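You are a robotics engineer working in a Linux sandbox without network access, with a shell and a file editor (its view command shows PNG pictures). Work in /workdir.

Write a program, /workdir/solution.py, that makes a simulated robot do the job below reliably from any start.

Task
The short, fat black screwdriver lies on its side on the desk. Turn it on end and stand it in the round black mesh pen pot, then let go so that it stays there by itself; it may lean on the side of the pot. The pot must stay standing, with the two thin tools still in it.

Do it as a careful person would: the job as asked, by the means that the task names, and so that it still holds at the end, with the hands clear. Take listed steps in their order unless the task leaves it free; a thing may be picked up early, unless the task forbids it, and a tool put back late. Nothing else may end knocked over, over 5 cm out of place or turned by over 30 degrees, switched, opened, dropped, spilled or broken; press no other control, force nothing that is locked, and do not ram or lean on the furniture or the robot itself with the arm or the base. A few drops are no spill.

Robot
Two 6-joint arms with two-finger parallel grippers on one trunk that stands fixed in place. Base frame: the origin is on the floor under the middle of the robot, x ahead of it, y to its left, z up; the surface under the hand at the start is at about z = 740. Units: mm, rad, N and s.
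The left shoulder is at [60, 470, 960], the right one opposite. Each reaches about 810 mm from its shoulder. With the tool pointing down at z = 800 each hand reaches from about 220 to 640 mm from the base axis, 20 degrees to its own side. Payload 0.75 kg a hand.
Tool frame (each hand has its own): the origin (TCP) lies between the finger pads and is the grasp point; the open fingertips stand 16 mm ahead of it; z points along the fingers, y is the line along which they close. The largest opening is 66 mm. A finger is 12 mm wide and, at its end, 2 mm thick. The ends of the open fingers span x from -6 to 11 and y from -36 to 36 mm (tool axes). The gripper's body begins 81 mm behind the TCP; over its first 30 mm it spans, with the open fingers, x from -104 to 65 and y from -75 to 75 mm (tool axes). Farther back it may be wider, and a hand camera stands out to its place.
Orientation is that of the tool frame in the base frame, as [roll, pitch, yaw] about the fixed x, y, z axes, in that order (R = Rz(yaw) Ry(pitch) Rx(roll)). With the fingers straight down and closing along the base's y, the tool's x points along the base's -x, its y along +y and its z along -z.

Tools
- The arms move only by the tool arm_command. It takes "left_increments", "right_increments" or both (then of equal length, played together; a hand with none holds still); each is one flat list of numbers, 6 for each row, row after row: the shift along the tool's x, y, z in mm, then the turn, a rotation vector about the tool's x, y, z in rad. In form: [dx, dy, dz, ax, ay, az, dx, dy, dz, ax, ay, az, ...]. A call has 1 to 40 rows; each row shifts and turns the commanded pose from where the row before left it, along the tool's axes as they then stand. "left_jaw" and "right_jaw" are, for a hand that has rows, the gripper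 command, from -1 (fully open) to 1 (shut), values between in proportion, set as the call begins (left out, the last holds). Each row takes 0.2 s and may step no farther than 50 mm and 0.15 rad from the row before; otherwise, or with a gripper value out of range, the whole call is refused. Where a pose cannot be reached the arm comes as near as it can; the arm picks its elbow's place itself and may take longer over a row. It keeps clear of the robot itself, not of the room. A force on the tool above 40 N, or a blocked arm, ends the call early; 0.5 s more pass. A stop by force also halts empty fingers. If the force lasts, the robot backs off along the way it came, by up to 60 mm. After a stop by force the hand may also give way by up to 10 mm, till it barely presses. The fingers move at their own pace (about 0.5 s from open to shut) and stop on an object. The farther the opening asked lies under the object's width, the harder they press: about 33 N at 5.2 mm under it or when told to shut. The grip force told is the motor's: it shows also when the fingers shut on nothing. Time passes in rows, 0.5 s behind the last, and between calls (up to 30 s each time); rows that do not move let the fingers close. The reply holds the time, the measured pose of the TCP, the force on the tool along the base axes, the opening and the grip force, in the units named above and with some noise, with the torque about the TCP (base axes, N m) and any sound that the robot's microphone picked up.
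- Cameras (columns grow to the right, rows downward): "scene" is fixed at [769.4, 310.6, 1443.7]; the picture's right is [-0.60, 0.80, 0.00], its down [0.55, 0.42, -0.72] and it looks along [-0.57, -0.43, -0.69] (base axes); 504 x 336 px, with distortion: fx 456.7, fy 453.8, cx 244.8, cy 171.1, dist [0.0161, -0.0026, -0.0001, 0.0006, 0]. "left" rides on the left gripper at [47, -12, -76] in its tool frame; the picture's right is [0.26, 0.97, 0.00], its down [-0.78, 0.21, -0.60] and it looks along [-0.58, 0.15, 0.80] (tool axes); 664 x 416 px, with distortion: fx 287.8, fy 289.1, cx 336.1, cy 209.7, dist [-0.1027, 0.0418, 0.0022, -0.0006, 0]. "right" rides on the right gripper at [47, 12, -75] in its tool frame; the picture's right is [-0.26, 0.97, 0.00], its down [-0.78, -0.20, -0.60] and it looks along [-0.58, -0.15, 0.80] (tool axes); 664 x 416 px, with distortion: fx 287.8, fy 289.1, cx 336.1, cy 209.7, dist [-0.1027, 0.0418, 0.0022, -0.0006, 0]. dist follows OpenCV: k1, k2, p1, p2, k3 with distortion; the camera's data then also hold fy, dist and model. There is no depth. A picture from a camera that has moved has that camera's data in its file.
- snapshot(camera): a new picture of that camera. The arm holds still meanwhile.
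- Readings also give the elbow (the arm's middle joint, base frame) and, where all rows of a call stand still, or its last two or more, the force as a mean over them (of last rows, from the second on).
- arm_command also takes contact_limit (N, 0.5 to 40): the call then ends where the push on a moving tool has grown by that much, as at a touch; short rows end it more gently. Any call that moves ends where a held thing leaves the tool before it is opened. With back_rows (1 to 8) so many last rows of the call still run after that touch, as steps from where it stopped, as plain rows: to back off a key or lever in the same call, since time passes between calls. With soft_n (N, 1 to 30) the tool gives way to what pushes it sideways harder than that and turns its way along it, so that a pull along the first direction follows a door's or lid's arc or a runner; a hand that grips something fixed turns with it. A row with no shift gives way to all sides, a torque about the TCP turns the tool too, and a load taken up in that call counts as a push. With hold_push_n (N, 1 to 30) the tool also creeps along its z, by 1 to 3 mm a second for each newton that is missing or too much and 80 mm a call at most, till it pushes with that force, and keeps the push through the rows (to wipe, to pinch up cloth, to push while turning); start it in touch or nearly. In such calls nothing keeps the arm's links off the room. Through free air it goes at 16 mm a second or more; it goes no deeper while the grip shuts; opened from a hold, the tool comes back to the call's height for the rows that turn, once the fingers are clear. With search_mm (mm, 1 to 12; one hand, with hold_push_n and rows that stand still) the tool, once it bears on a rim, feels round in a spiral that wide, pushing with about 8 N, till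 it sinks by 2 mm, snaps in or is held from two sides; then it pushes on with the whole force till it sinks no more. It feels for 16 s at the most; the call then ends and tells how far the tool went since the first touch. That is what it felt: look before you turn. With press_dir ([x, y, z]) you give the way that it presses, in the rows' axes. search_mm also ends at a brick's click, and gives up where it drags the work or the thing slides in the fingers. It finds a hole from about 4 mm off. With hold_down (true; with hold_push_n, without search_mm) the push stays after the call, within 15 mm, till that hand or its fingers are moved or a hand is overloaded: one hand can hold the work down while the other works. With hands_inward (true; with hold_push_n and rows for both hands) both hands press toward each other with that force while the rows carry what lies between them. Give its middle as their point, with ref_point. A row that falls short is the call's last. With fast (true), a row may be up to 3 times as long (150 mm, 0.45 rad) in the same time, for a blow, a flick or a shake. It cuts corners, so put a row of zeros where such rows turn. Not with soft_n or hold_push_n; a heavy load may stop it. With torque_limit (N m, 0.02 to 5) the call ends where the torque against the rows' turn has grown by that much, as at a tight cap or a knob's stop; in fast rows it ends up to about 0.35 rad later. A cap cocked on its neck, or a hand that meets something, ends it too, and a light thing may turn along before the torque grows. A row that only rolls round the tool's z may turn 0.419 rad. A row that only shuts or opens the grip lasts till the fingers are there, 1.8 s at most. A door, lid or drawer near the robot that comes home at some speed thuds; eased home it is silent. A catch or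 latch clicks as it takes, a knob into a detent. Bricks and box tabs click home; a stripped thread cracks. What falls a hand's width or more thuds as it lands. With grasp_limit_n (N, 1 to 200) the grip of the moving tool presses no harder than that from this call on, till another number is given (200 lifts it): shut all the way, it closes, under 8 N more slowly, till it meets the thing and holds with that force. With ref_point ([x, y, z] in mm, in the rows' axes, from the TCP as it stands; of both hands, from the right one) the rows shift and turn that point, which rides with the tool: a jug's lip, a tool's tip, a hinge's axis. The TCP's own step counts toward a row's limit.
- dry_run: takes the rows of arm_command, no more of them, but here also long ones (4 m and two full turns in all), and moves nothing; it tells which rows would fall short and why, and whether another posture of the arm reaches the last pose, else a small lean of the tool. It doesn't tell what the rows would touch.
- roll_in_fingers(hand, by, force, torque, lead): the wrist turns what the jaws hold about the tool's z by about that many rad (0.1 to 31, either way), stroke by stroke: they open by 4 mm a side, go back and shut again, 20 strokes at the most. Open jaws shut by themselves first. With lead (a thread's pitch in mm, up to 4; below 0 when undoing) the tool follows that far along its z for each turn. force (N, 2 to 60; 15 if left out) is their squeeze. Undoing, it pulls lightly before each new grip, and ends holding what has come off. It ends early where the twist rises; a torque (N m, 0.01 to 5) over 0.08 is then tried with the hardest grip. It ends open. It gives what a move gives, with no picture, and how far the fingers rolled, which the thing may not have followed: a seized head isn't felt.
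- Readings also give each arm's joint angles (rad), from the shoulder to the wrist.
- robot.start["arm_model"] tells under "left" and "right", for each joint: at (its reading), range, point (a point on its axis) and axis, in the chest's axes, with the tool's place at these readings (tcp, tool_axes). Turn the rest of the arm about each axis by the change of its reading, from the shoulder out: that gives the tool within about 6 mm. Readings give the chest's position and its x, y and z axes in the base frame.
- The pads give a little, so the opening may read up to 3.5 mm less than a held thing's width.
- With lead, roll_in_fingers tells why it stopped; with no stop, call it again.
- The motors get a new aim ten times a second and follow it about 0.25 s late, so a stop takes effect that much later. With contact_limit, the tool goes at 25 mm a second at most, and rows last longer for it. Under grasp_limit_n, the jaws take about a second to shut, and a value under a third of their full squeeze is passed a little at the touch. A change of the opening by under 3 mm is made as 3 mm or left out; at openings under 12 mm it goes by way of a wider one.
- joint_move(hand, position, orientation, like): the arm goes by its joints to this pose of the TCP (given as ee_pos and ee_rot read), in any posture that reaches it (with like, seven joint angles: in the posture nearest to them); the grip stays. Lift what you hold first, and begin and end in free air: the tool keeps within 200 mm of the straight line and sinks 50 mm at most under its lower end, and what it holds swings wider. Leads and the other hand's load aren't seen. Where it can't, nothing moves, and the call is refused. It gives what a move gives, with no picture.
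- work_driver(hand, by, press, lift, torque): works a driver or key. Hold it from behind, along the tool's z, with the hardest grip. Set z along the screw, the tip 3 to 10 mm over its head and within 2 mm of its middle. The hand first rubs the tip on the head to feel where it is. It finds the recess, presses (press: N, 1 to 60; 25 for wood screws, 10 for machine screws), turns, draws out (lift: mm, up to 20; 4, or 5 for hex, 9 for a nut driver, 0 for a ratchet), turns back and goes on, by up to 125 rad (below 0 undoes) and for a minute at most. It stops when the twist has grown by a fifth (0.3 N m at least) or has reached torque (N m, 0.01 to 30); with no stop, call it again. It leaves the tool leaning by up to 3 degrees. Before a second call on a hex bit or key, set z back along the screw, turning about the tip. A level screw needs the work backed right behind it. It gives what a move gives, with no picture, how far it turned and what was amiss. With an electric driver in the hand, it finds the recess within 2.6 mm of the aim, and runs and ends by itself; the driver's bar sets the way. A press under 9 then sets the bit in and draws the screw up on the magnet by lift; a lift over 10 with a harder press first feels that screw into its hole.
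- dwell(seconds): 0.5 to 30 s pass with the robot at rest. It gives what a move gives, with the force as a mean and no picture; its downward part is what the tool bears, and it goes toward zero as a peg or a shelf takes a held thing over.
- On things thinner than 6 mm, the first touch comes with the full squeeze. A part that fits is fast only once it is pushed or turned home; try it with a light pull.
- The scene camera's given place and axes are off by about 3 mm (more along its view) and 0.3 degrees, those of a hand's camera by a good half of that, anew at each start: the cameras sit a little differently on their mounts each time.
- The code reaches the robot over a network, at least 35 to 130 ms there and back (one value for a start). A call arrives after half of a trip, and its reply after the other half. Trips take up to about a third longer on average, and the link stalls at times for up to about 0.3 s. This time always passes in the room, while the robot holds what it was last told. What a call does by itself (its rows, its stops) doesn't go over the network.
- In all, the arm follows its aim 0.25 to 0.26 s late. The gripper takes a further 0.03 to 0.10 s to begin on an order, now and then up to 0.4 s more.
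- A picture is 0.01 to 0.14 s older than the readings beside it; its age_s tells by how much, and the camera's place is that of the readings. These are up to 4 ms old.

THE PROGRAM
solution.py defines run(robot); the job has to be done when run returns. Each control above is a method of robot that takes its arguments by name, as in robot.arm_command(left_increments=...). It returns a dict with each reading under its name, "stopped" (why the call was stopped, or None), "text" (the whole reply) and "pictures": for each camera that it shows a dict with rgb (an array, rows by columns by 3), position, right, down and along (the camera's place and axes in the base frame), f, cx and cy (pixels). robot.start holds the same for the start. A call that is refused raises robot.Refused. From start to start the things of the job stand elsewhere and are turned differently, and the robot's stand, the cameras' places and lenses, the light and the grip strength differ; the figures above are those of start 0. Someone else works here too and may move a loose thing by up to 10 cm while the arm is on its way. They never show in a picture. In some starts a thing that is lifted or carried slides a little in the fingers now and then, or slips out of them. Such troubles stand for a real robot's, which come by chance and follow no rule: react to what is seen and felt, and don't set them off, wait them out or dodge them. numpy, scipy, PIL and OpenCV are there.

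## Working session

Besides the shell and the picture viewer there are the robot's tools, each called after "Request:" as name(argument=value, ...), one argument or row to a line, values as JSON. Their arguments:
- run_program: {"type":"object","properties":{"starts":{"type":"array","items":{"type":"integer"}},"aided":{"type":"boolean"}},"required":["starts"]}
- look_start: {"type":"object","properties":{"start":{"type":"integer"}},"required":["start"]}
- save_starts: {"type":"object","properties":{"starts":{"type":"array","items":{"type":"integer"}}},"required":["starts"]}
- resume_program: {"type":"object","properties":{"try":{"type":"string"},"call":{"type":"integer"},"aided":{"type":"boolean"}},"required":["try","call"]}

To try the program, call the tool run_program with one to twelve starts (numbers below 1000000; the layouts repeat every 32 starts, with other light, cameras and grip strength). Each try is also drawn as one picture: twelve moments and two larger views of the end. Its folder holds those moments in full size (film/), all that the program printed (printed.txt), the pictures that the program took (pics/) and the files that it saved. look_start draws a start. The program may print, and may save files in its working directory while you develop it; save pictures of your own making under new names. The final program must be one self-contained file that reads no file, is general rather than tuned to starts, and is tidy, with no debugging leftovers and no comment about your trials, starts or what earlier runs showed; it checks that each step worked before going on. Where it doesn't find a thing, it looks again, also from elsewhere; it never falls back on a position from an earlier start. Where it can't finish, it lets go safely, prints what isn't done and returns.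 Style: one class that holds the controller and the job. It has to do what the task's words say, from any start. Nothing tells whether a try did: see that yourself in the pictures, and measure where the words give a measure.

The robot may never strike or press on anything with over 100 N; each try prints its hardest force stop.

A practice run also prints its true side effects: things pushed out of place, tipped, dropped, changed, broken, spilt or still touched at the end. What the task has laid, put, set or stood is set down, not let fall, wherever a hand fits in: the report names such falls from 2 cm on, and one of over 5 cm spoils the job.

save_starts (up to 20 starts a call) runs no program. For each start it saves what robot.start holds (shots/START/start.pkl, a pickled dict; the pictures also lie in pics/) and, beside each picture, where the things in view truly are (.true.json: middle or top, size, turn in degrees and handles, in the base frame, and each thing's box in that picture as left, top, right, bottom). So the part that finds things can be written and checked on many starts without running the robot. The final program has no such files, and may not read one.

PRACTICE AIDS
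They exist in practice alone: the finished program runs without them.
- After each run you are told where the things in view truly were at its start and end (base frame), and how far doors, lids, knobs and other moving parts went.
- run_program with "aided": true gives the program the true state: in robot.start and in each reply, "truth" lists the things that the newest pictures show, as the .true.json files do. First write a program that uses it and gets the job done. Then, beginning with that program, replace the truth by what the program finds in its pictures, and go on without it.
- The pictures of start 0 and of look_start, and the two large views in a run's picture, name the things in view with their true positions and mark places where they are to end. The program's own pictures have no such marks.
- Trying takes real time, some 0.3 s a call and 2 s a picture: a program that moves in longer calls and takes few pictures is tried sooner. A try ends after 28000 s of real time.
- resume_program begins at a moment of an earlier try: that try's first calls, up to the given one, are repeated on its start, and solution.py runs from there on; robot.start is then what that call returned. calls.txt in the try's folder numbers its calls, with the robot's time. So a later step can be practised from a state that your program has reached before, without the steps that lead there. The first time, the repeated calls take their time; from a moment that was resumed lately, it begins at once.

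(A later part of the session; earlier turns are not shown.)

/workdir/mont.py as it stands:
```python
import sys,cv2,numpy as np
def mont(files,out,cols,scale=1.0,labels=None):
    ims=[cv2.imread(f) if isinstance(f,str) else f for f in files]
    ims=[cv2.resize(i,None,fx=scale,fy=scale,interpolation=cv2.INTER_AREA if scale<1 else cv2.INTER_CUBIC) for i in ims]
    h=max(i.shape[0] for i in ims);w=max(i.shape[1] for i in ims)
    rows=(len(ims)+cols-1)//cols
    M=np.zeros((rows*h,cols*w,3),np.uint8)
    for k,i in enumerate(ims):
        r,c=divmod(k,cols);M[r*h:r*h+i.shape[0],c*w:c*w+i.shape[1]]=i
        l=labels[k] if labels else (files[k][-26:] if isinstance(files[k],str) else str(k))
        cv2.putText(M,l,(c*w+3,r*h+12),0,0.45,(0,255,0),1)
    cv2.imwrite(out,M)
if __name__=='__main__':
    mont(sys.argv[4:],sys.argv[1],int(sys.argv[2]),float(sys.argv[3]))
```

```bash
cd /workdir && P=runs/025_start2056/pics; Q=runs/025_start2061/pics; python3 mont.py m.png 3 0.65 $P/013_right.png $P/019_right.png $P/037_right.png $P/058_right.png $P/079_right.png $P/085_right.png $Q/018_right.png $Q/026_right.png $Q/053_right.png; cat $P/019_right.json | head -c 600; ./lg 16 40 | grep -E "TRUE|jaws right|hold right|Setback|move r|travel r|PLAN" | head -40 | cut -c1-130
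```

```text
{"position": [356.5, 6.8, 875.8], "right": [0.4866, 0.8659, 0.1162], "down": [0.6851, -0.4607, 0.5643], "along": [0.5421, -0.195, -0.8174], "f": 287.8, "cx": 336.1, "cy": 209.7, "fy": 289.1, "dist": [-0.1027, 0.0418, 0.0022, -0.0006, 0], "model": "radial", "age_s": 0.045} [0] TRUE drv [408.5 -3.3 756] tilt 0 pot [380 150] 0
PLAN ('right' (0 8 0))
 jaws right 56.0 55.9 0.0
 travel r t7.3 8 [385.8 -18.8 900] err [-1.2 -1.3 -2.9] 0.7 F [-14.1 -17.4 -1.0] w 55.9
 [1] TRUE drv [408.5 -3.3 756] tilt 0 pot [380 150] 0
 [2] TRUE drv [408.5 -3.3 756] tilt 0 pot [380 150] 0
 move r t9.8 4 [405.8 -3.7 820.4] err [1.4 1.2 0.9] 0.5 F [-8.4 -9.5 2.4] w 55.9
 [3] TRUE drv [408.5 -3.3 756] tilt 0 pot [380 150] 0
 move r t11.2 3 [407.5 -3.7 787.4] err [-0.2 -1.5 -0.6] 0.2 F [-14.6 -19.6 3.6] w 55.9
 [4] TRUE drv [408.5 -3.3 756] tilt 0 pot [380 150] 0
 move r t12.9 5 [411.3 0.6 760.2] err [-0 0.9 -0] 0.2 F [-16.5 -18.7 5.2] w 55.9
 [5] TRUE drv [408.5 -3.3 756] tilt 0 pot [380 150] 0
 jaws right 0.0 33.9 21.6
 hold right [2.4 -2 8.1] [-85.6 -0.4 4.3]
 move r t17.2 5 [405.4 -8.6 798.7] err [-0.7 -2.7 -6.1] 1.1 F [-12.6 -15.1 -0.8] w 0.0
Setback: the right arm stopped in row 5 (right hand): the held thing left the tool; the commanded pose is now the measured one
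 jaws right 44.0 43.8 0.0
 move r t21.9 6 [402.2 -18.7 849.5] err [-1.1 -2.1 -9.3] 1.0 F [-1.7 -0.5 -9.0] w 43.8
 [6] TRUE drv [395.7 -14.9 756] tilt 22 pot [380 150] 0
PLAN ('right' (0 8 0))
 jaws right 56.0 55.8 0.0
 travel r t26.7 5 [376.2 -31.4 902.8] err [-0.7 0 -0.1] 0.2 F [16.3 19.9 -1.3] w 55.8
 [7] TRUE drv [395.7 -14.9 756] tilt 22 pot [380 150] 0
 [8] TRUE drv [395.7 -14.9 756] tilt 22 pot [380 150] 0
 move r t29.3 5 [393.3 -16.7 823.9] err [-0.2 0.6 4.8] 0.4 F [-13.4 -17.0 2.1] w 55.8
 move r t30.2 1 [395 -17.2 818.8] err [1.5 0.1 -0.3] 0.2 F [-10.1 -11.7 2.9] w 55.8
 [9] TRUE drv [395.7 -14.9 756] tilt 22 pot [380 150] 0
 move r t31.5 3 [395.2 -14.6 787.8] err [-0.4 0.1 -0] 0.4 F [-12.8 -17.0 3.2] w 55.8
 [10] TRUE drv [395.7 -14.9 756] tilt 22 pot [380 150] 0
 move r t33.2 5 [398.7 -11.3 760] err [-0.3 0.3 -0.2] 0.0 F [-12.0 -16.3 4.8] w 55.8
 [11] TRUE drv [395.7 -14.9 756] tilt 22 pot [380 150] 0
 jaws right 0.0 32.7 20.5
 hold right [2.7 -0.9 8.6] [-85.6 -0.4 4.4]
 move r t36.3 5 [398.2 -14.2 795.5] err [-0.8 -3.4 -9.6] 1.1 F [-2.8 -3.6 -9.9] w 32.7
 move r t37.3 2 [398.5 -10.4 805.2] err [-0.5 0.4 0.1] 0.3 F [-2.4 -3.3 -9.4] w 32.7
 [12] TRUE drv [394.7 -14.9 802] tilt 21 pot [380 150] 0
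 #14 track check_hold right[12] drv [395.8 -10.3 797.4] az -6 el -4 m 0.99 s 0.75 d [-0.1 -1.4 0.7]
 hold right [2.7 -1.3 7.7] [-86.5 0.2 3.5]
 travel r t41.0 11 [305.3 -103.5 809.8] err [1.4 3.5 4.6] 1.4 F [8.4 15.1 -6.6] w 32.7
 travel r t44.4 13 [304.1 -104.3 846.4] err [0.2 2.7 4.4] 1.4 F [11.2 8.1 -9.5] w 32.7
```

View /workdir/m.png

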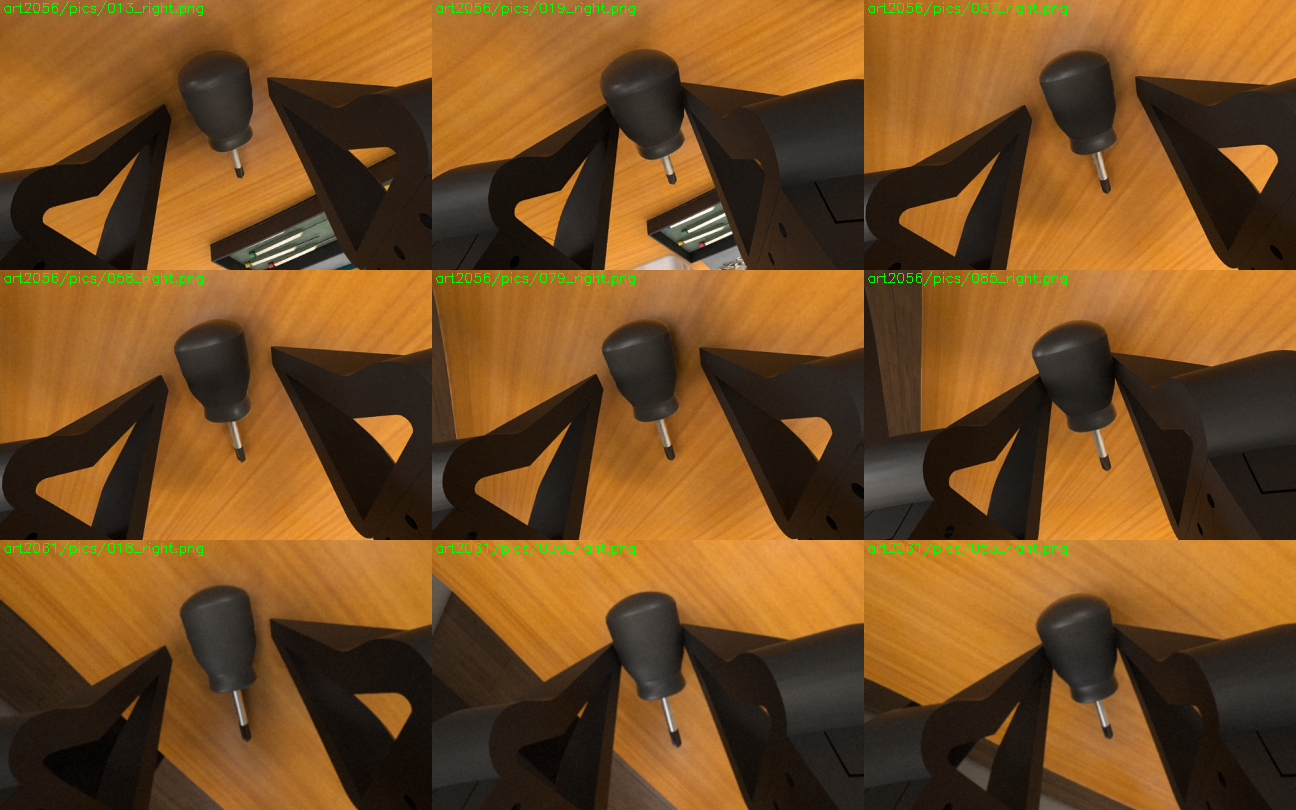

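Request:
run_program(
  starts=[3075,3089,3091,3093,3094,3095,3096,3098,3099,3101,3102,3103],
  aided=false,
)

```text
start 3075: the program ran to its end; ended at 188 s after 143 calls; force stops 0; side effects: none; picture: runs/026_start3075/film.png
truly, at the start (base frame, mm): stubby screwdriver middle [425.0, -15.0, 756.0], turned 169.0 degrees; pen pot middle [430.0, 100.0, 789.0], turned 90.0 degrees; fibreglass brush middle [419.0, 108.0, 803.0], turned 90.0 degrees; pin vice middle [441.0, 92.0, 803.0], turned 90.0 degrees
truly, at the end (base frame, mm): stubby screwdriver middle [425.0, 111.0, 792.0], turned -141.0 degrees; pen pot middle [428.0, 112.0, 789.0], turned 104.0 degrees; fibreglass brush middle [408.0, 115.0, 804.0], turned 123.0 degrees; pin vice middle [446.0, 106.0, 804.0], turned 113.0 degrees; lid middle [590.0, -400.0, 813.0], turned 90.0 degrees; glue bottle cap middle [560.0, -500.0, 820.0], turned 90.0 degrees; tin of grey paint middle [590.0, -400.0, 775.0], turned 90.0 degrees; glue bottle middle [560.0, -500.0, 783.0], turned 90.0 degrees; spray bottle middle [390.0, 675.0, 875.0], turned 180.0 degrees
truly, parts that move: tweezer arm turns from 0 (shut) to 5 (open) degrees: 0 at the start, 0 to 0 on the way, 0 at the end; right catch of the spares tub turns from 0 (shut) to 90 (open) degrees: -0 at the start, -0 to -0 on the way, -0 at the end; left catch of the spares tub turns from 0 (shut) to 90 (open) degrees: -0 at the start, -0 to -0 on the way, -0 at the end
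Setback: the right arm stopped in row 5 (right hand): the held thing left the tool; the commanded pose is now the measured one
Setback: the right arm stopped in row 5 (right hand): the held thing left the tool; the commanded pose is now the measured one
Done: the screwdriver stands in the pot.

start 3089: the program ran to its end; ended at 122 s after 98 calls; force stops 0; side effects: none; picture: runs/026_start3089/film.png
truly, at the start (base frame, mm): stubby screwdriver middle [382.0, -180.0, 756.0], turned 15.0 degrees; pen pot middle [380.0, 50.0, 789.0], turned 90.0 degrees; fibreglass brush middle [369.0, 59.0, 803.0], turned 90.0 degrees; pin vice middle [391.0, 42.0, 803.0], turned 90.0 degrees; axle punch middle [572.0, 54.0, 746.0], turned 117.0 degrees; brass wheel gauge middle [579.0, -8.0, 745.0], turned 78.0 degrees; black tool tray middle [600.0, 24.0, 749.0], turned 95.0 degrees; tweezer arm middle [622.0, 23.0, 747.0], turned to 0.0 degrees (shut 0.0, open 5.0); steel tweezers middle [627.0, 26.0, 747.0], turned 99.0 degrees; jeweller's screwdriver middle [576.0, -134.0, 746.0], turned 93.0 degrees; lid middle [540.0, -450.0, 813.0], turned 90.0 degrees; jeweller's screwdriver middle [600.0, -119.0, 746.0], turned 97.0 degrees; jeweller's screwdriver middle [628.0, -135.0, 746.0], turned 91.0 degrees
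truly, at the end (base frame, mm): stubby screwdriver middle [370.0, 60.0, 792.0], turned -178.0 degrees; pen pot middle [374.0, 60.0, 789.0], turned 90.0 degrees; fibreglass brush middle [357.0, 70.0, 804.0], turned 81.0 degrees; lid middle [540.0, -450.0, 813.0], turned 90.0 degrees; spray bottle middle [340.0, 625.0, 875.0], turned -180.0 degrees; pin vice middle [391.0, 51.0, 804.0], turned 78.0 degrees; glue bottle cap middle [510.0, -550.0, 820.0], turned 90.0 degrees; tin of grey paint middle [540.0, -450.0, 775.0], turned 90.0 degrees; small screw middle [550.0, 202.0, 744.0], turned -53.0 degrees; glue bottle middle [510.0, -550.0, 783.0], turned 90.0 degrees; jeweller's screwdriver middle [576.0, -134.0, 746.0], turned 93.0 degrees
truly, parts that move: tweezer arm turns from 0 (shut) to 5 (open) degrees: 0 at the start, 0 to 0 on the way, 0 at the end; spray bottle trigger turns from 0 (shut) to 20 (open) degrees: -0 at the start, -0 to -0 on the way, -0 at the end; right catch of the spares tub turns from 0 (shut) to 90 (open) degrees: -0 at the start, -0 to -0 on the way, -0 at the end
Setback: the screwdriver is not under the hand
Setback: the things are not where they were
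Done: the screwdriver stands in the pot.

start 3091: the program ran to its end; ended at 101 s after 75 calls; force stops 0; side effects: none; picture: runs/026_start3091/film.png
truly, at the start (base frame, mm): stubby screwdriver middle [466.0, -90.0, 756.0], turned -168.0 degrees; pen pot middle [430.0, 100.0, 789.0], turned 90.0 degrees; fibreglass brush middle [419.0, 109.0, 803.0], turned 90.0 degrees; pin vice middle [441.0, 92.0, 803.0], turned 90.0 degrees; jeweller's screwdriver middle [626.0, -83.0, 746.0], turned 93.0 degrees; lid middle [590.0, -400.0, 813.0], turned 90.0 degrees; jeweller's screwdriver middle [650.0, -69.0, 746.0], turned 97.0 degrees
truly, at the end (base frame, mm): stubby screwdriver middle [421.0, 100.0, 792.0], turned -121.0 degrees; pen pot middle [424.0, 105.0, 789.0], turned 91.0 degrees; fibreglass brush middle [406.0, 113.0, 804.0], turned 77.0 degrees; pin vice middle [441.0, 94.0, 804.0], turned 121.0 degrees; lid middle [590.0, -400.0, 813.0], turned 90.0 degrees; glue bottle cap middle [560.0, -500.0, 820.0], turned 90.0 degrees; tin of grey paint middle [590.0, -400.0, 775.0], turned 90.0 degrees; glue bottle middle [560.0, -500.0, 783.0], turned 90.0 degrees; bottle of degreaser middle [420.0, -700.0, 808.0], turned 102.0 degrees
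truly, parts that move: tweezer arm turns from 0 (shut) to 5 (open) degrees: 0 at the start, 0 to 0 on the way, 0 at the end; right catch of the spares tub turns from 0 (shut) to 90 (open) degrees: -0 at the start, -0 to -0 on the way, -0 at the end; left catch of the spares tub turns from 0 (shut) to 90 (open) degrees: -0 at the start, -0 to -0 on the way, -0 at the end
Done: the screwdriver stands in the pot.

start 3093: the program ran to its end; ended at 92 s after 74 calls; force stops 0; side effects: none; picture: runs/026_start3093/film.png
truly, at the start (base frame, mm): stubby screwdriver middle [478.0, -123.0, 756.0], turned -146.0 degrees; pen pot middle [430.0, 100.0, 789.0], turned 90.0 degrees; fibreglass brush middle [419.0, 108.0, 803.0], turned 90.0 degrees; pin vice middle [441.0, 92.0, 803.0], turned 90.0 degrees; jeweller's screwdriver middle [626.0, -84.0, 746.0], turned 93.0 degrees; jeweller's screwdriver middle [650.0, -70.0, 746.0], turned 97.0 degrees; brass wheel gauge middle [629.0, 42.0, 745.0], turned 78.0 degrees; jeweller's screwdriver middle [678.0, -85.0, 746.0], turned 91.0 degrees; tin of grey paint middle [590.0, -400.0, 775.0], turned 90.0 degrees
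truly, at the end (base frame, mm): stubby screwdriver middle [421.0, 104.0, 792.0], turned -111.0 degrees; pen pot middle [424.0, 107.0, 789.0], turned 90.0 degrees; fibreglass brush middle [406.0, 115.0, 804.0], turned 71.0 degrees; pin vice middle [441.0, 99.0, 803.0], turned 75.0 degrees; spray bottle trigger middle [427.0, 675.0, 965.0], turned to -0.0 degrees (shut 0.0, open 20.0); lid middle [590.0, -400.0, 813.0], turned 90.0 degrees; glue bottle cap middle [560.0, -500.0, 820.0], turned 90.0 degrees; tin of grey paint middle [590.0, -400.0, 775.0], turned 90.0 degrees; spray bottle middle [390.0, 675.0, 875.0], turned 180.0 degrees; glue bottle middle [560.0, -500.0, 783.0], turned 90.0 degrees; degreaser bottle cap middle [420.0, -700.0, 872.0], turned 102.0 degrees
truly, parts that move: spray bottle trigger turns from 0 (shut) to 20 (open) degrees: -0 at the start, -0 to -0 on the way, -0 at the end; tweezer arm turns from 0 (shut) to 5 (open) degrees: 0 at the start, 0 to 0 on the way, 0 at the end; right catch of the spares tub turns from 0 (shut) to 90 (open) degrees: -0 at the start, -0 to -0 on the way, -0 at the end; left catch of the spares tub turns from 0 (shut) to 90 (open) degrees: -0 at the start, -0 to -0 on the way, -0 at the end
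Done: the screwdriver stands in the pot.

start 3094: the program ran to its end; ended at 90 s after 79 calls; force stops 0; side effects: none; picture: runs/026_start3094/film.png
truly, at the start (base frame, mm): stubby screwdriver middle [335.0, -99.0, 756.0], turned -124.0 degrees; pen pot middle [480.0, 100.0, 789.0], turned 90.0 degrees; fibreglass brush middle [469.0, 109.0, 803.0], turned 90.0 degrees; pin vice middle [491.0, 92.0, 803.0], turned 90.0 degrees; axle punch middle [672.0, 104.0, 746.0], turned 117.0 degrees; brass wheel gauge middle [679.0, 42.0, 745.0], turned 78.0 degrees
truly, at the end (base frame, mm): stubby screwdriver middle [473.0, 98.0, 792.0], turned -132.0 degrees; pen pot middle [476.0, 100.0, 789.0], turned 90.0 degrees; fibreglass brush middle [458.0, 109.0, 804.0], turned 82.0 degrees; pin vice middle [494.0, 90.0, 804.0], turned 97.0 degrees; spray bottle trigger middle [476.0, 675.0, 965.0], turned to -0.0 degrees (shut 0.0, open 20.0); spray bottle middle [440.0, 675.0, 875.0], turned -180.0 degrees; lid middle [640.0, -400.0, 813.0], turned 90.0 degrees; glue bottle cap middle [610.0, -500.0, 820.0], turned 90.0 degrees; degreaser bottle cap middle [470.0, -700.0, 872.0], turned 102.0 degrees; tin of grey paint middle [640.0, -400.0, 775.0], turned 90.0 degrees; glue bottle middle [610.0, -500.0, 783.0], turned 90.0 degrees
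truly, parts that move: spray bottle trigger turns from 0 (shut) to 20 (open) degrees: -0 at the start, -0 to -0 on the way, -0 at the end; tweezer arm turns from 0 (shut) to 5 (open) degrees: 0 at the start, 0 to 0 on the way, 0 at the end
Done: the screwdriver stands in the pot.

start 3095: the program ran to its end; ended at 101 s after 82 calls; force stops 0; side effects: none; picture: runs/026_start3095/film.png
truly, at the start (base frame, mm): stubby screwdriver middle [377.0, -160.0, 756.0], turned 93.0 degrees; pen pot middle [380.0, 150.0, 789.0], turned 90.0 degrees; fibreglass brush middle [369.0, 158.0, 803.0], turned 90.0 degrees; pin vice middle [391.0, 142.0, 803.0], turned 90.0 degrees; lid middle [540.0, -350.0, 813.0], turned 90.0 degrees; axle punch middle [572.0, 154.0, 746.0], turned 117.0 degrees; brass wheel gauge middle [579.0, 92.0, 745.0], turned 78.0 degrees; black tool tray middle [600.0, 124.0, 749.0], turned 95.0 degrees; jeweller's screwdriver middle [576.0, -34.0, 746.0], turned 93.0 degrees; tin of grey paint middle [540.0, -350.0, 775.0], turned 90.0 degrees; tweezer arm middle [622.0, 123.0, 747.0], turned to 0.0 degrees (shut 0.0, open 5.0); steel tweezers middle [627.0, 125.0, 747.0], turned 99.0 degrees; glue bottle cap middle [510.0, -450.0, 820.0], turned 90.0 degrees; jeweller's screwdriver middle [600.0, -20.0, 746.0], turned 97.0 degrees; jeweller's screwdriver middle [628.0, -35.0, 746.0], turned 91.0 degrees; glue bottle middle [510.0, -450.0, 783.0], turned 90.0 degrees
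truly, at the end (base frame, mm): stubby screwdriver middle [373.0, 151.0, 792.0], turned -110.0 degrees; pen pot middle [377.0, 157.0, 789.0], turned 88.0 degrees; fibreglass brush middle [363.0, 170.0, 804.0], turned 82.0 degrees; pin vice middle [395.0, 148.0, 804.0], turned 108.0 degrees; glue bottle cap middle [510.0, -450.0, 820.0], turned 90.0 degrees; lid middle [540.0, -350.0, 813.0], turned 90.0 degrees; glue bottle middle [510.0, -450.0, 783.0], turned 90.0 degrees; degreaser bottle cap middle [370.0, -650.0, 872.0], turned 102.0 degrees; tin of grey paint middle [540.0, -350.0, 775.0], turned 90.0 degrees; spray bottle trigger middle [377.0, 725.0, 965.0], turned to -0.0 degrees (shut 0.0, open 20.0); bottle of degreaser middle [370.0, -650.0, 808.0], turned 102.0 degrees; spray bottle middle [340.0, 725.0, 875.0], turned 180.0 degrees; axle punch middle [572.0, 154.0, 746.0], turned 117.0 degrees
truly, parts that move: tweezer arm turns from 0 (shut) to 5 (open) degrees: 0 at the start, 0 to 0 on the way, 0 at the end; spray bottle trigger turns from 0 (shut) to 20 (open) degrees: -0 at the start, -0 to -0 on the way, -0 at the end; right catch of the spares tub turns from 0 (shut) to 90 (open) degrees: -0 at the start, -0 to -0 on the way, -0 at the end; left catch of the spares tub turns from 0 (shut) to 90 (open) degrees: -0 at the start, -0 to -0 on the way, -0 at the end
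Setback: the screwdriver is not under the hand
Done: the screwdriver stands in the pot.

start 3096: the program ran to its end; ended at 86 s after 70 calls; force stops 0; side effects: none; picture: runs/026_start3096/film.png
truly, at the start (base frame, mm): stubby screwdriver middle [297.0, -142.0, 756.0], turned 146.0 degrees; pen pot middle [330.0, 100.0, 789.0], turned 90.0 degrees; fibreglass brush middle [319.0, 109.0, 803.0], turned 90.0 degrees; pin vice middle [341.0, 92.0, 803.0], turned 90.0 degrees; axle punch middle [522.0, 104.0, 746.0], turned 117.0 degrees; brass wheel gauge middle [529.0, 42.0, 745.0], turned 78.0 degrees; black tool tray middle [550.0, 74.0, 749.0], turned 95.0 degrees; tweezer arm middle [572.0, 73.0, 747.0], turned to 0.0 degrees (shut 0.0, open 5.0); steel tweezers middle [577.0, 76.0, 747.0], turned 99.0 degrees; lid middle [490.0, -400.0, 813.0], turned 90.0 degrees; jeweller's screwdriver middle [526.0, -84.0, 746.0], turned 93.0 degrees; jeweller's screwdriver middle [550.0, -69.0, 746.0], turned 97.0 degrees; tin of grey paint middle [490.0, -400.0, 775.0], turned 90.0 degrees; jeweller's screwdriver middle [578.0, -85.0, 746.0], turned 91.0 degrees; glue bottle cap middle [460.0, -500.0, 820.0], turned 90.0 degrees
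truly, at the end (base frame, mm): stubby screwdriver middle [327.0, 103.0, 792.0], turned -133.0 degrees; pen pot middle [328.0, 106.0, 789.0], turned 88.0 degrees; lid middle [490.0, -400.0, 813.0], turned 90.0 degrees; glue bottle cap middle [460.0, -500.0, 820.0], turned 90.0 degrees; fibreglass brush middle [313.0, 115.0, 803.0], turned 77.0 degrees; pin vice middle [346.0, 96.0, 804.0], turned 60.0 degrees; tin of grey paint middle [490.0, -400.0, 775.0], turned 90.0 degrees; glue bottle middle [460.0, -500.0, 783.0], turned 90.0 degrees; degreaser bottle cap middle [320.0, -700.0, 872.0], turned 102.0 degrees; art brush middle [600.0, -385.0, 745.0], turned 98.0 degrees; bottle of degreaser middle [320.0, -700.0, 808.0], turned 102.0 degrees; track tester middle [615.0, 400.0, 756.0], turned 90.0 degrees; axle punch middle [522.0, 104.0, 746.0], turned 117.0 degrees; jeweller's screwdriver middle [526.0, -84.0, 746.0], turned 93.0 degrees
truly, parts that move: tweezer arm turns from 0 (shut) to 5 (open) degrees: 0 at the start, 0 to 0 on the way, 0 at the end; right catch of the spares tub turns from 0 (shut) to 90 (open) degrees: -0 at the start, -0 to -0 on the way, -0 at the end
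Done: the screwdriver stands in the pot.

start 3098: the program ran to its end; ended at 112 s after 86 calls; force stops 0; side effects: none; picture: runs/026_start3098/film.png
truly, at the start (base frame, mm): stubby screwdriver middle [285.0, -182.0, 756.0], turned 139.0 degrees; pen pot middle [380.0, 100.0, 789.0], turned 90.0 degrees; fibreglass brush middle [369.0, 108.0, 803.0], turned 90.0 degrees; pin vice middle [391.0, 92.0, 803.0], turned 90.0 degrees; lid middle [540.0, -400.0, 813.0], turned 90.0 degrees; axle punch middle [572.0, 104.0, 746.0], turned 117.0 degrees
truly, at the end (base frame, mm): stubby screwdriver middle [385.0, 106.0, 792.0], turned -58.0 degrees; pen pot middle [380.0, 107.0, 789.0], turned 87.0 degrees; fibreglass brush middle [366.0, 117.0, 803.0], turned 75.0 degrees; lid middle [540.0, -400.0, 813.0], turned 90.0 degrees; glue bottle cap middle [510.0, -500.0, 820.0], turned 90.0 degrees; pin vice middle [397.0, 95.0, 804.0], turned 76.0 degrees; spray bottle trigger middle [377.0, 675.0, 965.0], turned to -0.0 degrees (shut 0.0, open 20.0); tin of grey paint middle [540.0, -400.0, 775.0], turned 90.0 degrees; glue bottle middle [510.0, -500.0, 783.0], turned 90.0 degrees; spray bottle middle [340.0, 675.0, 875.0], turned 180.0 degrees; degreaser bottle cap middle [370.0, -700.0, 872.0], turned 102.0 degrees; bottle of degreaser middle [370.0, -700.0, 808.0], turned 102.0 degrees
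truly, parts that move: spray bottle trigger turns from 0 (shut) to 20 (open) degrees: -0 at the start, -0 to -0 on the way, -0 at the end; left catch of the spares tub turns from 0 (shut) to 90 (open) degrees: -0 at the start, -0 to -0 on the way, -0 at the end; tweezer arm turns from 0 (shut) to 5 (open) degrees: 0 at the start, 0 to 0 on the way, 0 at the end; right catch of the spares tub turns from 0 (shut) to 90 (open) degrees: -0 at the start, -0 to -0 on the way, -0 at the end
Setback: the screwdriver is not under the hand
Done: the screwdriver stands in the pot.

start 3099: the program ran to its end; ended at 111 s after 93 calls; force stops 0; side effects: none; picture: runs/026_start3099/film.png
truly, at the start (base frame, mm): stubby screwdriver middle [393.0, -180.0, 756.0], turned -48.0 degrees; pen pot middle [430.0, 150.0, 789.0], turned 90.0 degrees; fibreglass brush middle [419.0, 158.0, 803.0], turned 90.0 degrees; pin vice middle [441.0, 142.0, 803.0], turned 90.0 degrees; lid middle [590.0, -350.0, 813.0], turned 90.0 degrees; tin of grey paint middle [590.0, -350.0, 775.0], turned 90.0 degrees
truly, at the end (base frame, mm): stubby screwdriver middle [421.0, 158.0, 792.0], turned -144.0 degrees; pen pot middle [424.0, 160.0, 789.0], turned 88.0 degrees; fibreglass brush middle [407.0, 170.0, 804.0], turned 81.0 degrees; pin vice middle [441.0, 150.0, 804.0], turned 84.0 degrees; glue bottle cap middle [560.0, -450.0, 820.0], turned 90.0 degrees; lid middle [590.0, -350.0, 813.0], turned 90.0 degrees; degreaser bottle cap middle [420.0, -650.0, 872.0], turned 102.0 degrees; glue bottle middle [560.0, -450.0, 783.0], turned 90.0 degrees; tin of grey paint middle [590.0, -350.0, 775.0], turned 90.0 degrees; bottle of degreaser middle [420.0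, -650.0, 808.0], turned 102.0 degrees
truly, parts that move: right catch of the spares tub turns from 0 (shut) to 90 (open) degrees: -0 at the start, -0 to -0 on the way, -0 at the end; tweezer arm turns from 0 (shut) to 5 (open) degrees: 0 at the start, 0 to 0 on the way, 0 at the end
Setback: the right hand has lost the screwdriver
Done: the screwdriver stands in the pot.

start 3101: the program ran to its end; ended at 125 s after 92 calls; force stops 0; side effects: none; picture: runs/026_start3101/film.png
truly, at the start (base frame, mm): stubby screwdriver middle [300.0, -25.0, 756.0], turned -163.0 degrees; pen pot middle [380.0, 100.0, 789.0], turned 90.0 degrees; fibreglass brush middle [369.0, 109.0, 803.0], turned 90.0 degrees; pin vice middle [391.0, 92.0, 803.0], turned 90.0 degrees; jeweller's screwdriver middle [576.0, -84.0, 746.0], turned 93.0 degrees; jeweller's screwdriver middle [600.0, -69.0, 746.0], turned 97.0 degrees; brass wheel gauge middle [579.0, 42.0, 745.0], turned 78.0 degrees; jeweller's screwdriver middle [628.0, -85.0, 746.0], turned 91.0 degrees; axle punch middle [572.0, 104.0, 746.0], turned 117.0 degrees; black tool tray middle [600.0, 74.0, 749.0], turned 95.0 degrees; jeweller's screwdriver middle [651.0, -62.0, 746.0], turned 98.0 degrees; tweezer arm middle [622.0, 73.0, 747.0], turned to 0.0 degrees (shut 0.0, open 5.0); steel tweezers middle [627.0, 76.0, 747.0], turned 99.0 degrees; lid middle [540.0, -400.0, 813.0], turned 90.0 degrees; right catch of the spares tub middle [700.0, -149.0, 763.0], turned to -0.0 degrees (shut 0.0, open 90.0); tin of grey paint middle [540.0, -400.0, 775.0], turned 90.0 degrees
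truly, at the end (base frame, mm): stubby screwdriver middle [377.0, 120.0, 792.0], turned -171.0 degrees; pen pot middle [380.0, 112.0, 789.0], turned 90.0 degrees; fibreglass brush middle [362.0, 122.0, 804.0], turned 81.0 degrees; lid middle [540.0, -400.0, 813.0], turned 90.0 degrees; pin vice middle [393.0, 102.0, 803.0], turned 83.0 degrees; glue bottle cap middle [510.0, -500.0, 820.0], turned 90.0 degrees; tin of grey paint middle [540.0, -400.0, 775.0], turned 90.0 degrees; glue bottle middle [510.0, -500.0, 783.0], turned 90.0 degrees; degreaser bottle cap middle [370.0, -700.0, 872.0], turned 102.0 degrees; bottle of degreaser middle [370.0, -700.0, 808.0], turned 102.0 degrees
truly, parts that move: tweezer arm turns from 0 (shut) to 5 (open) degrees: 0 at the start, 0 to 0 on the way, 0 at the end; right catch of the spares tub turns from 0 (shut) to 90 (open) degrees: -0 at the start, -0 to -0 on the way, -0 at the end
Setback: the screwdriver is not under the hand
Done: the screwdriver stands in the pot.

start 3102: the program ran to its end; ended at 100 s after 86 calls; force stops 0; side effects: none; picture: runs/026_start3102/film.png
truly, at the start (base frame, mm): stubby screwdriver middle [267.0, -91.0, 756.0], turned -94.0 degrees; pen pot middle [380.0, 100.0, 789.0], turned 90.0 degrees; fibreglass brush middle [369.0, 109.0, 803.0], turned 90.0 degrees; pin vice middle [391.0, 92.0, 803.0], turned 90.0 degrees; jeweller's screwdriver middle [576.0, -84.0, 746.0], turned 93.0 degrees; jeweller's screwdriver middle [600.0, -69.0, 746.0], turned 97.0 degrees; lid middle [540.0, -400.0, 813.0], turned 90.0 degrees; jeweller's screwdriver middle [628.0, -85.0, 746.0], turned 91.0 degrees; brass wheel gauge middle [579.0, 42.0, 745.0],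 turned 78.0 degrees; tin of grey paint middle [540.0, -400.0, 775.0], turned 90.0 degrees; jeweller's screwdriver middle [651.0, -62.0, 746.0], turned 98.0 degrees; axle punch middle [572.0, 104.0, 746.0], turned 117.0 degrees; black tool tray middle [600.0, 74.0, 749.0], turned 95.0 degrees
truly, at the end (base frame, mm): stubby screwdriver middle [368.0, 112.0, 792.0], turned -172.0 degrees; pen pot middle [372.0, 108.0, 789.0], turned 88.0 degrees; fibreglass brush middle [354.0, 118.0, 804.0], turned 83.0 degrees; pin vice middle [386.0, 99.0, 803.0], turned 83.0 degrees; lid middle [540.0, -400.0, 813.0], turned 90.0 degrees; glue bottle cap middle [510.0, -500.0, 820.0], turned 90.0 degrees; spray bottle trigger middle [376.0, 675.0, 965.0], turned to -0.0 degrees (shut 0.0, open 20.0); tin of grey paint middle [540.0, -400.0, 775.0], turned 90.0 degrees; glue bottle middle [510.0, -500.0, 783.0], turned 90.0 degrees; spray bottle middle [340.0, 675.0, 875.0], turned -180.0 degrees; degreaser bottle cap middle [370.0, -700.0, 872.0], turned 102.0 degrees; bottle of degreaser middle [370.0, -700.0, 808.0], turned 102.0 degrees
truly, parts that move: spray bottle trigger turns from 0 (shut) to 20 (open) degrees: -0 at the start, -0 to -0 on the way, -0 at the end; tweezer arm turns from 0 (shut) to 5 (open) degrees: 0 at the start, 0 to 0 on the way, 0 at the end; left catch of the spares tub turns from 0 (shut) to 90 (open) degrees: -0 at the start, -0 to -0 on the way, -0 at the end; right catch of the spares tub turns from 0 (shut) to 90 (open) degrees: -0 at the start, -0 to -0 on the way, -0 at the end
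Setback: the screwdriver is not under the hand
Done: the screwdriver stands in the pot.

start 3103: the program ran to its end; ended at 106 s after 93 calls; force stops 0; side effects: none; picture: runs/026_start3103/film.png
truly, at the start (base frame, mm): stubby screwdriver middle [317.0, -176.0, 756.0], turned 71.0 degrees; pen pot middle [430.0, 100.0, 789.0], turned 90.0 degrees; fibreglass brush middle [419.0, 109.0, 803.0], turned 90.0 degrees; pin vice middle [441.0, 92.0, 803.0], turned 90.0 degrees; axle punch middle [622.0, 104.0, 746.0], turned 117.0 degrees; brass wheel gauge middle [629.0, 42.0, 745.0], turned 78.0 degrees; black tool tray middle [650.0, 74.0, 749.0], turned 95.0 degrees; tweezer arm middle [672.0, 73.0, 747.0], turned to 0.0 degrees (shut 0.0, open 5.0); steel tweezers middle [677.0, 76.0, 747.0], turned 99.0 degrees; jeweller's screwdriver middle [626.0, -83.0, 746.0], turned 93.0 degrees; jeweller's screwdriver middle [650.0, -69.0, 746.0], turned 97.0 degrees
truly, at the end (base frame, mm): stubby screwdriver middle [414.0, 100.0, 792.0], turned -93.0 degrees; pen pot middle [419.0, 107.0, 789.0], turned 92.0 degrees; fibreglass brush middle [404.0, 119.0, 804.0], turned 82.0 degrees; pin vice middle [435.0, 101.0, 803.0], turned 110.0 degrees; lid middle [590.0, -400.0, 813.0], turned 90.0 degrees; glue bottle cap middle [560.0, -500.0, 820.0], turned 90.0 degrees; tin of grey paint middle [590.0, -400.0, 775.0], turned 90.0 degrees; glue bottle middle [560.0, -500.0, 783.0], turned 90.0 degrees; degreaser bottle cap middle [420.0, -700.0, 872.0], turned 102.0 degrees; bottle of degreaser middle [420.0, -700.0, 808.0], turned 102.0 degrees
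truly, parts that move: tweezer arm turns from 0 (shut) to 5 (open) degrees: 0 at the start, 0 to 0 on the way, 0 at the end; right catch of the spares tub turns from 0 (shut) to 90 (open) degrees: -0 at the start, -0 to -0 on the way, -0 at the end
Setback: the right arm stopped in row 21 (right hand): the held thing left the tool; the commanded pose is now the measured one
Done: the screwdriver stands in the pot.
```

```bash
cd /workdir && python3 - <<'E'
import glob,json,cv2,numpy as np
from mont import mont
ims=[];labs=[]
for d in sorted(glob.glob('runs/02[56]_*')):
    f=sorted(glob.glob(d+'/pics/*_left.png'))[-1]; im=cv2.imread(f)
    im=np.clip(255*(im/255.)**0.65,0,255).astype(np.uint8)
    ims.append(im[110:416,200:500]);labs.append(d[-4:])
mont(ims,'ends.png',8,0.62,labs)
ims=[];labs=[]
for s in (3089,3095,3098,3101,3102):
    fs=sorted(glob.glob(f'runs/026_start{s}/pics/*_scene.png'))[1:-1]
    for f in (fs[0],fs[2]): ims.append(cv2.imread(f)[120:320,60:360]);labs.append(f'{s} {f[-13:-10]}')
mont(ims[0::2]+ims[1::2],'m.png',5,1.0,labs[0::2]+labs[1::2])
a=cv2.imread('m.png');rows=[a]
for s in (3099,3103):
    im=cv2.imread(f'runs/026_start{s}/film.png'); r=np.hstack([im[0:200,320:1280],im[200:400,0:640]]); rows.append(cv2.resize(r,(a.shape[1],int(200*a.shape[1]/1600))))
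cv2.imwrite('m.png',np.vstack(rows))
E
cmp solution.py v3_final.py && cmp solution.py runs/026_start3103/solution.py && echo same; grep -n "#" solution.py
```

```text
same
19:# The robot.
22:EASY_SPAN, MAX_SPAN = 555.0, 592.0  # from shoulder to wrist; a stretched arm reads its friction as force
23:JOINT_FRICTION = np.array([2.5, 15.0, 5.0, 2.5, 4.0, 2.0]) * 1e-3  # by how much a moving joint trails its aim
26:PINCH = np.array([0.0, 0.0, 7.0])  # where the pads bear on the handle, in the tool frame
29:# The screwdriver's frame: origin in the middle of the handle, x toward the tip,
30:# z across the handle's thinner way, which is up when it lies on the desk.
32:HANDLE_WIDTH = 32.3  # the fingers read more across its wider way and less across its thinner way
35:# The pot's frame: origin in the middle of its mouth, z up.
108:# A model is a list of convex parts: (points, shows an outline, hides what is behind it).
118:# The hand without its fingers, in the tool frame: rail, bracket, camera and wrist.
417:    # Moving
517:    # Looking
625:    # Picking up
758:    # Handing over
850:    # Standing it in the pot
897:        # The handle wedges between the crossed tools; turning it rolls them aside.
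917:    # The whole job
```

View /workdir/ends.png

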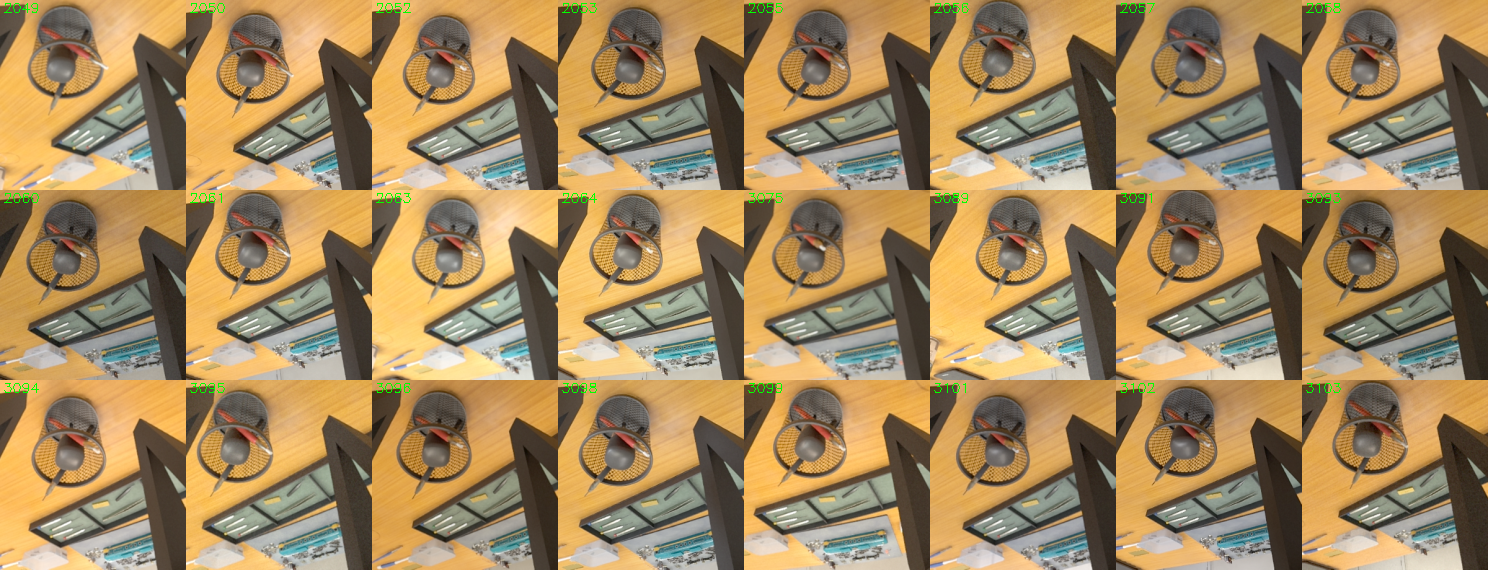

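View /workdir/m.png

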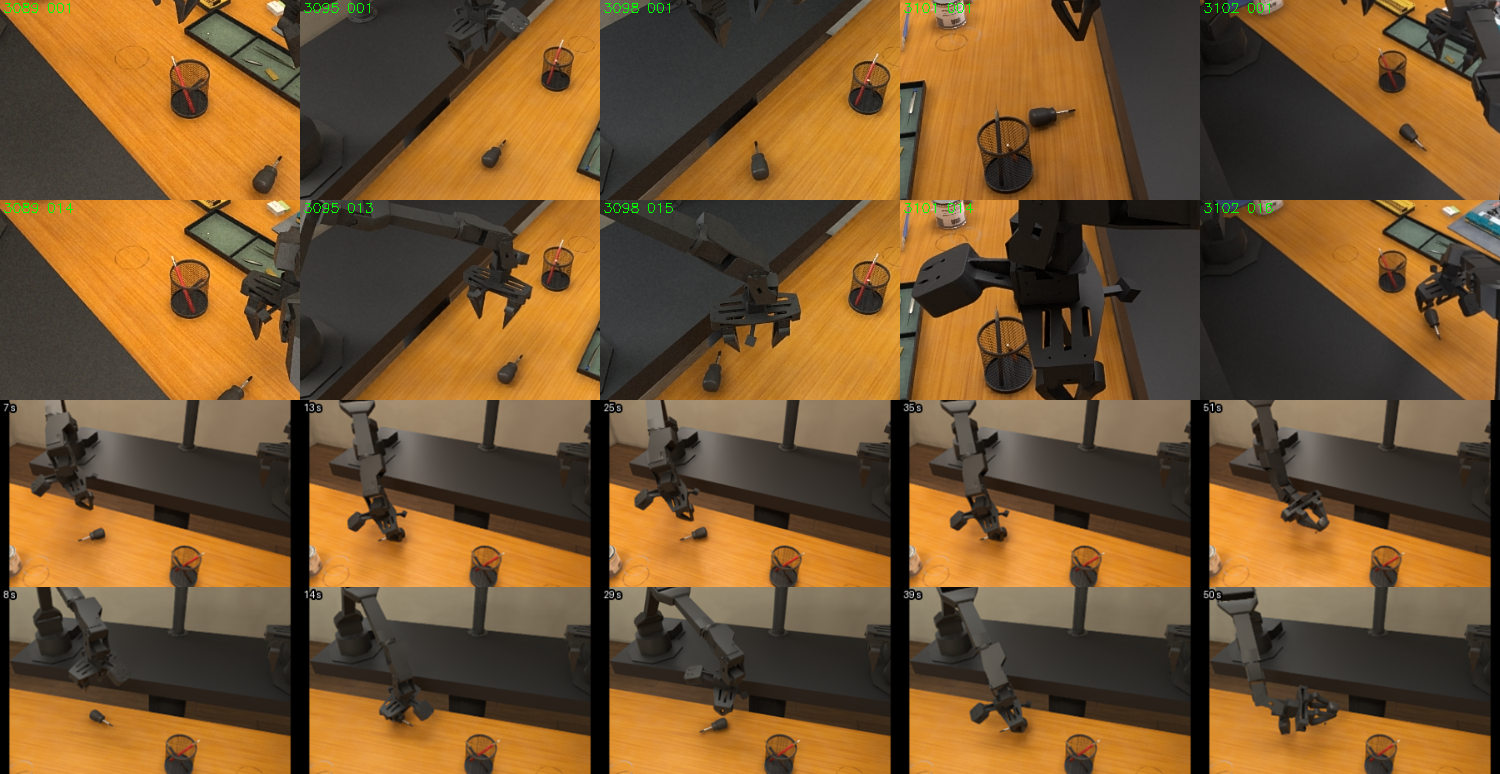

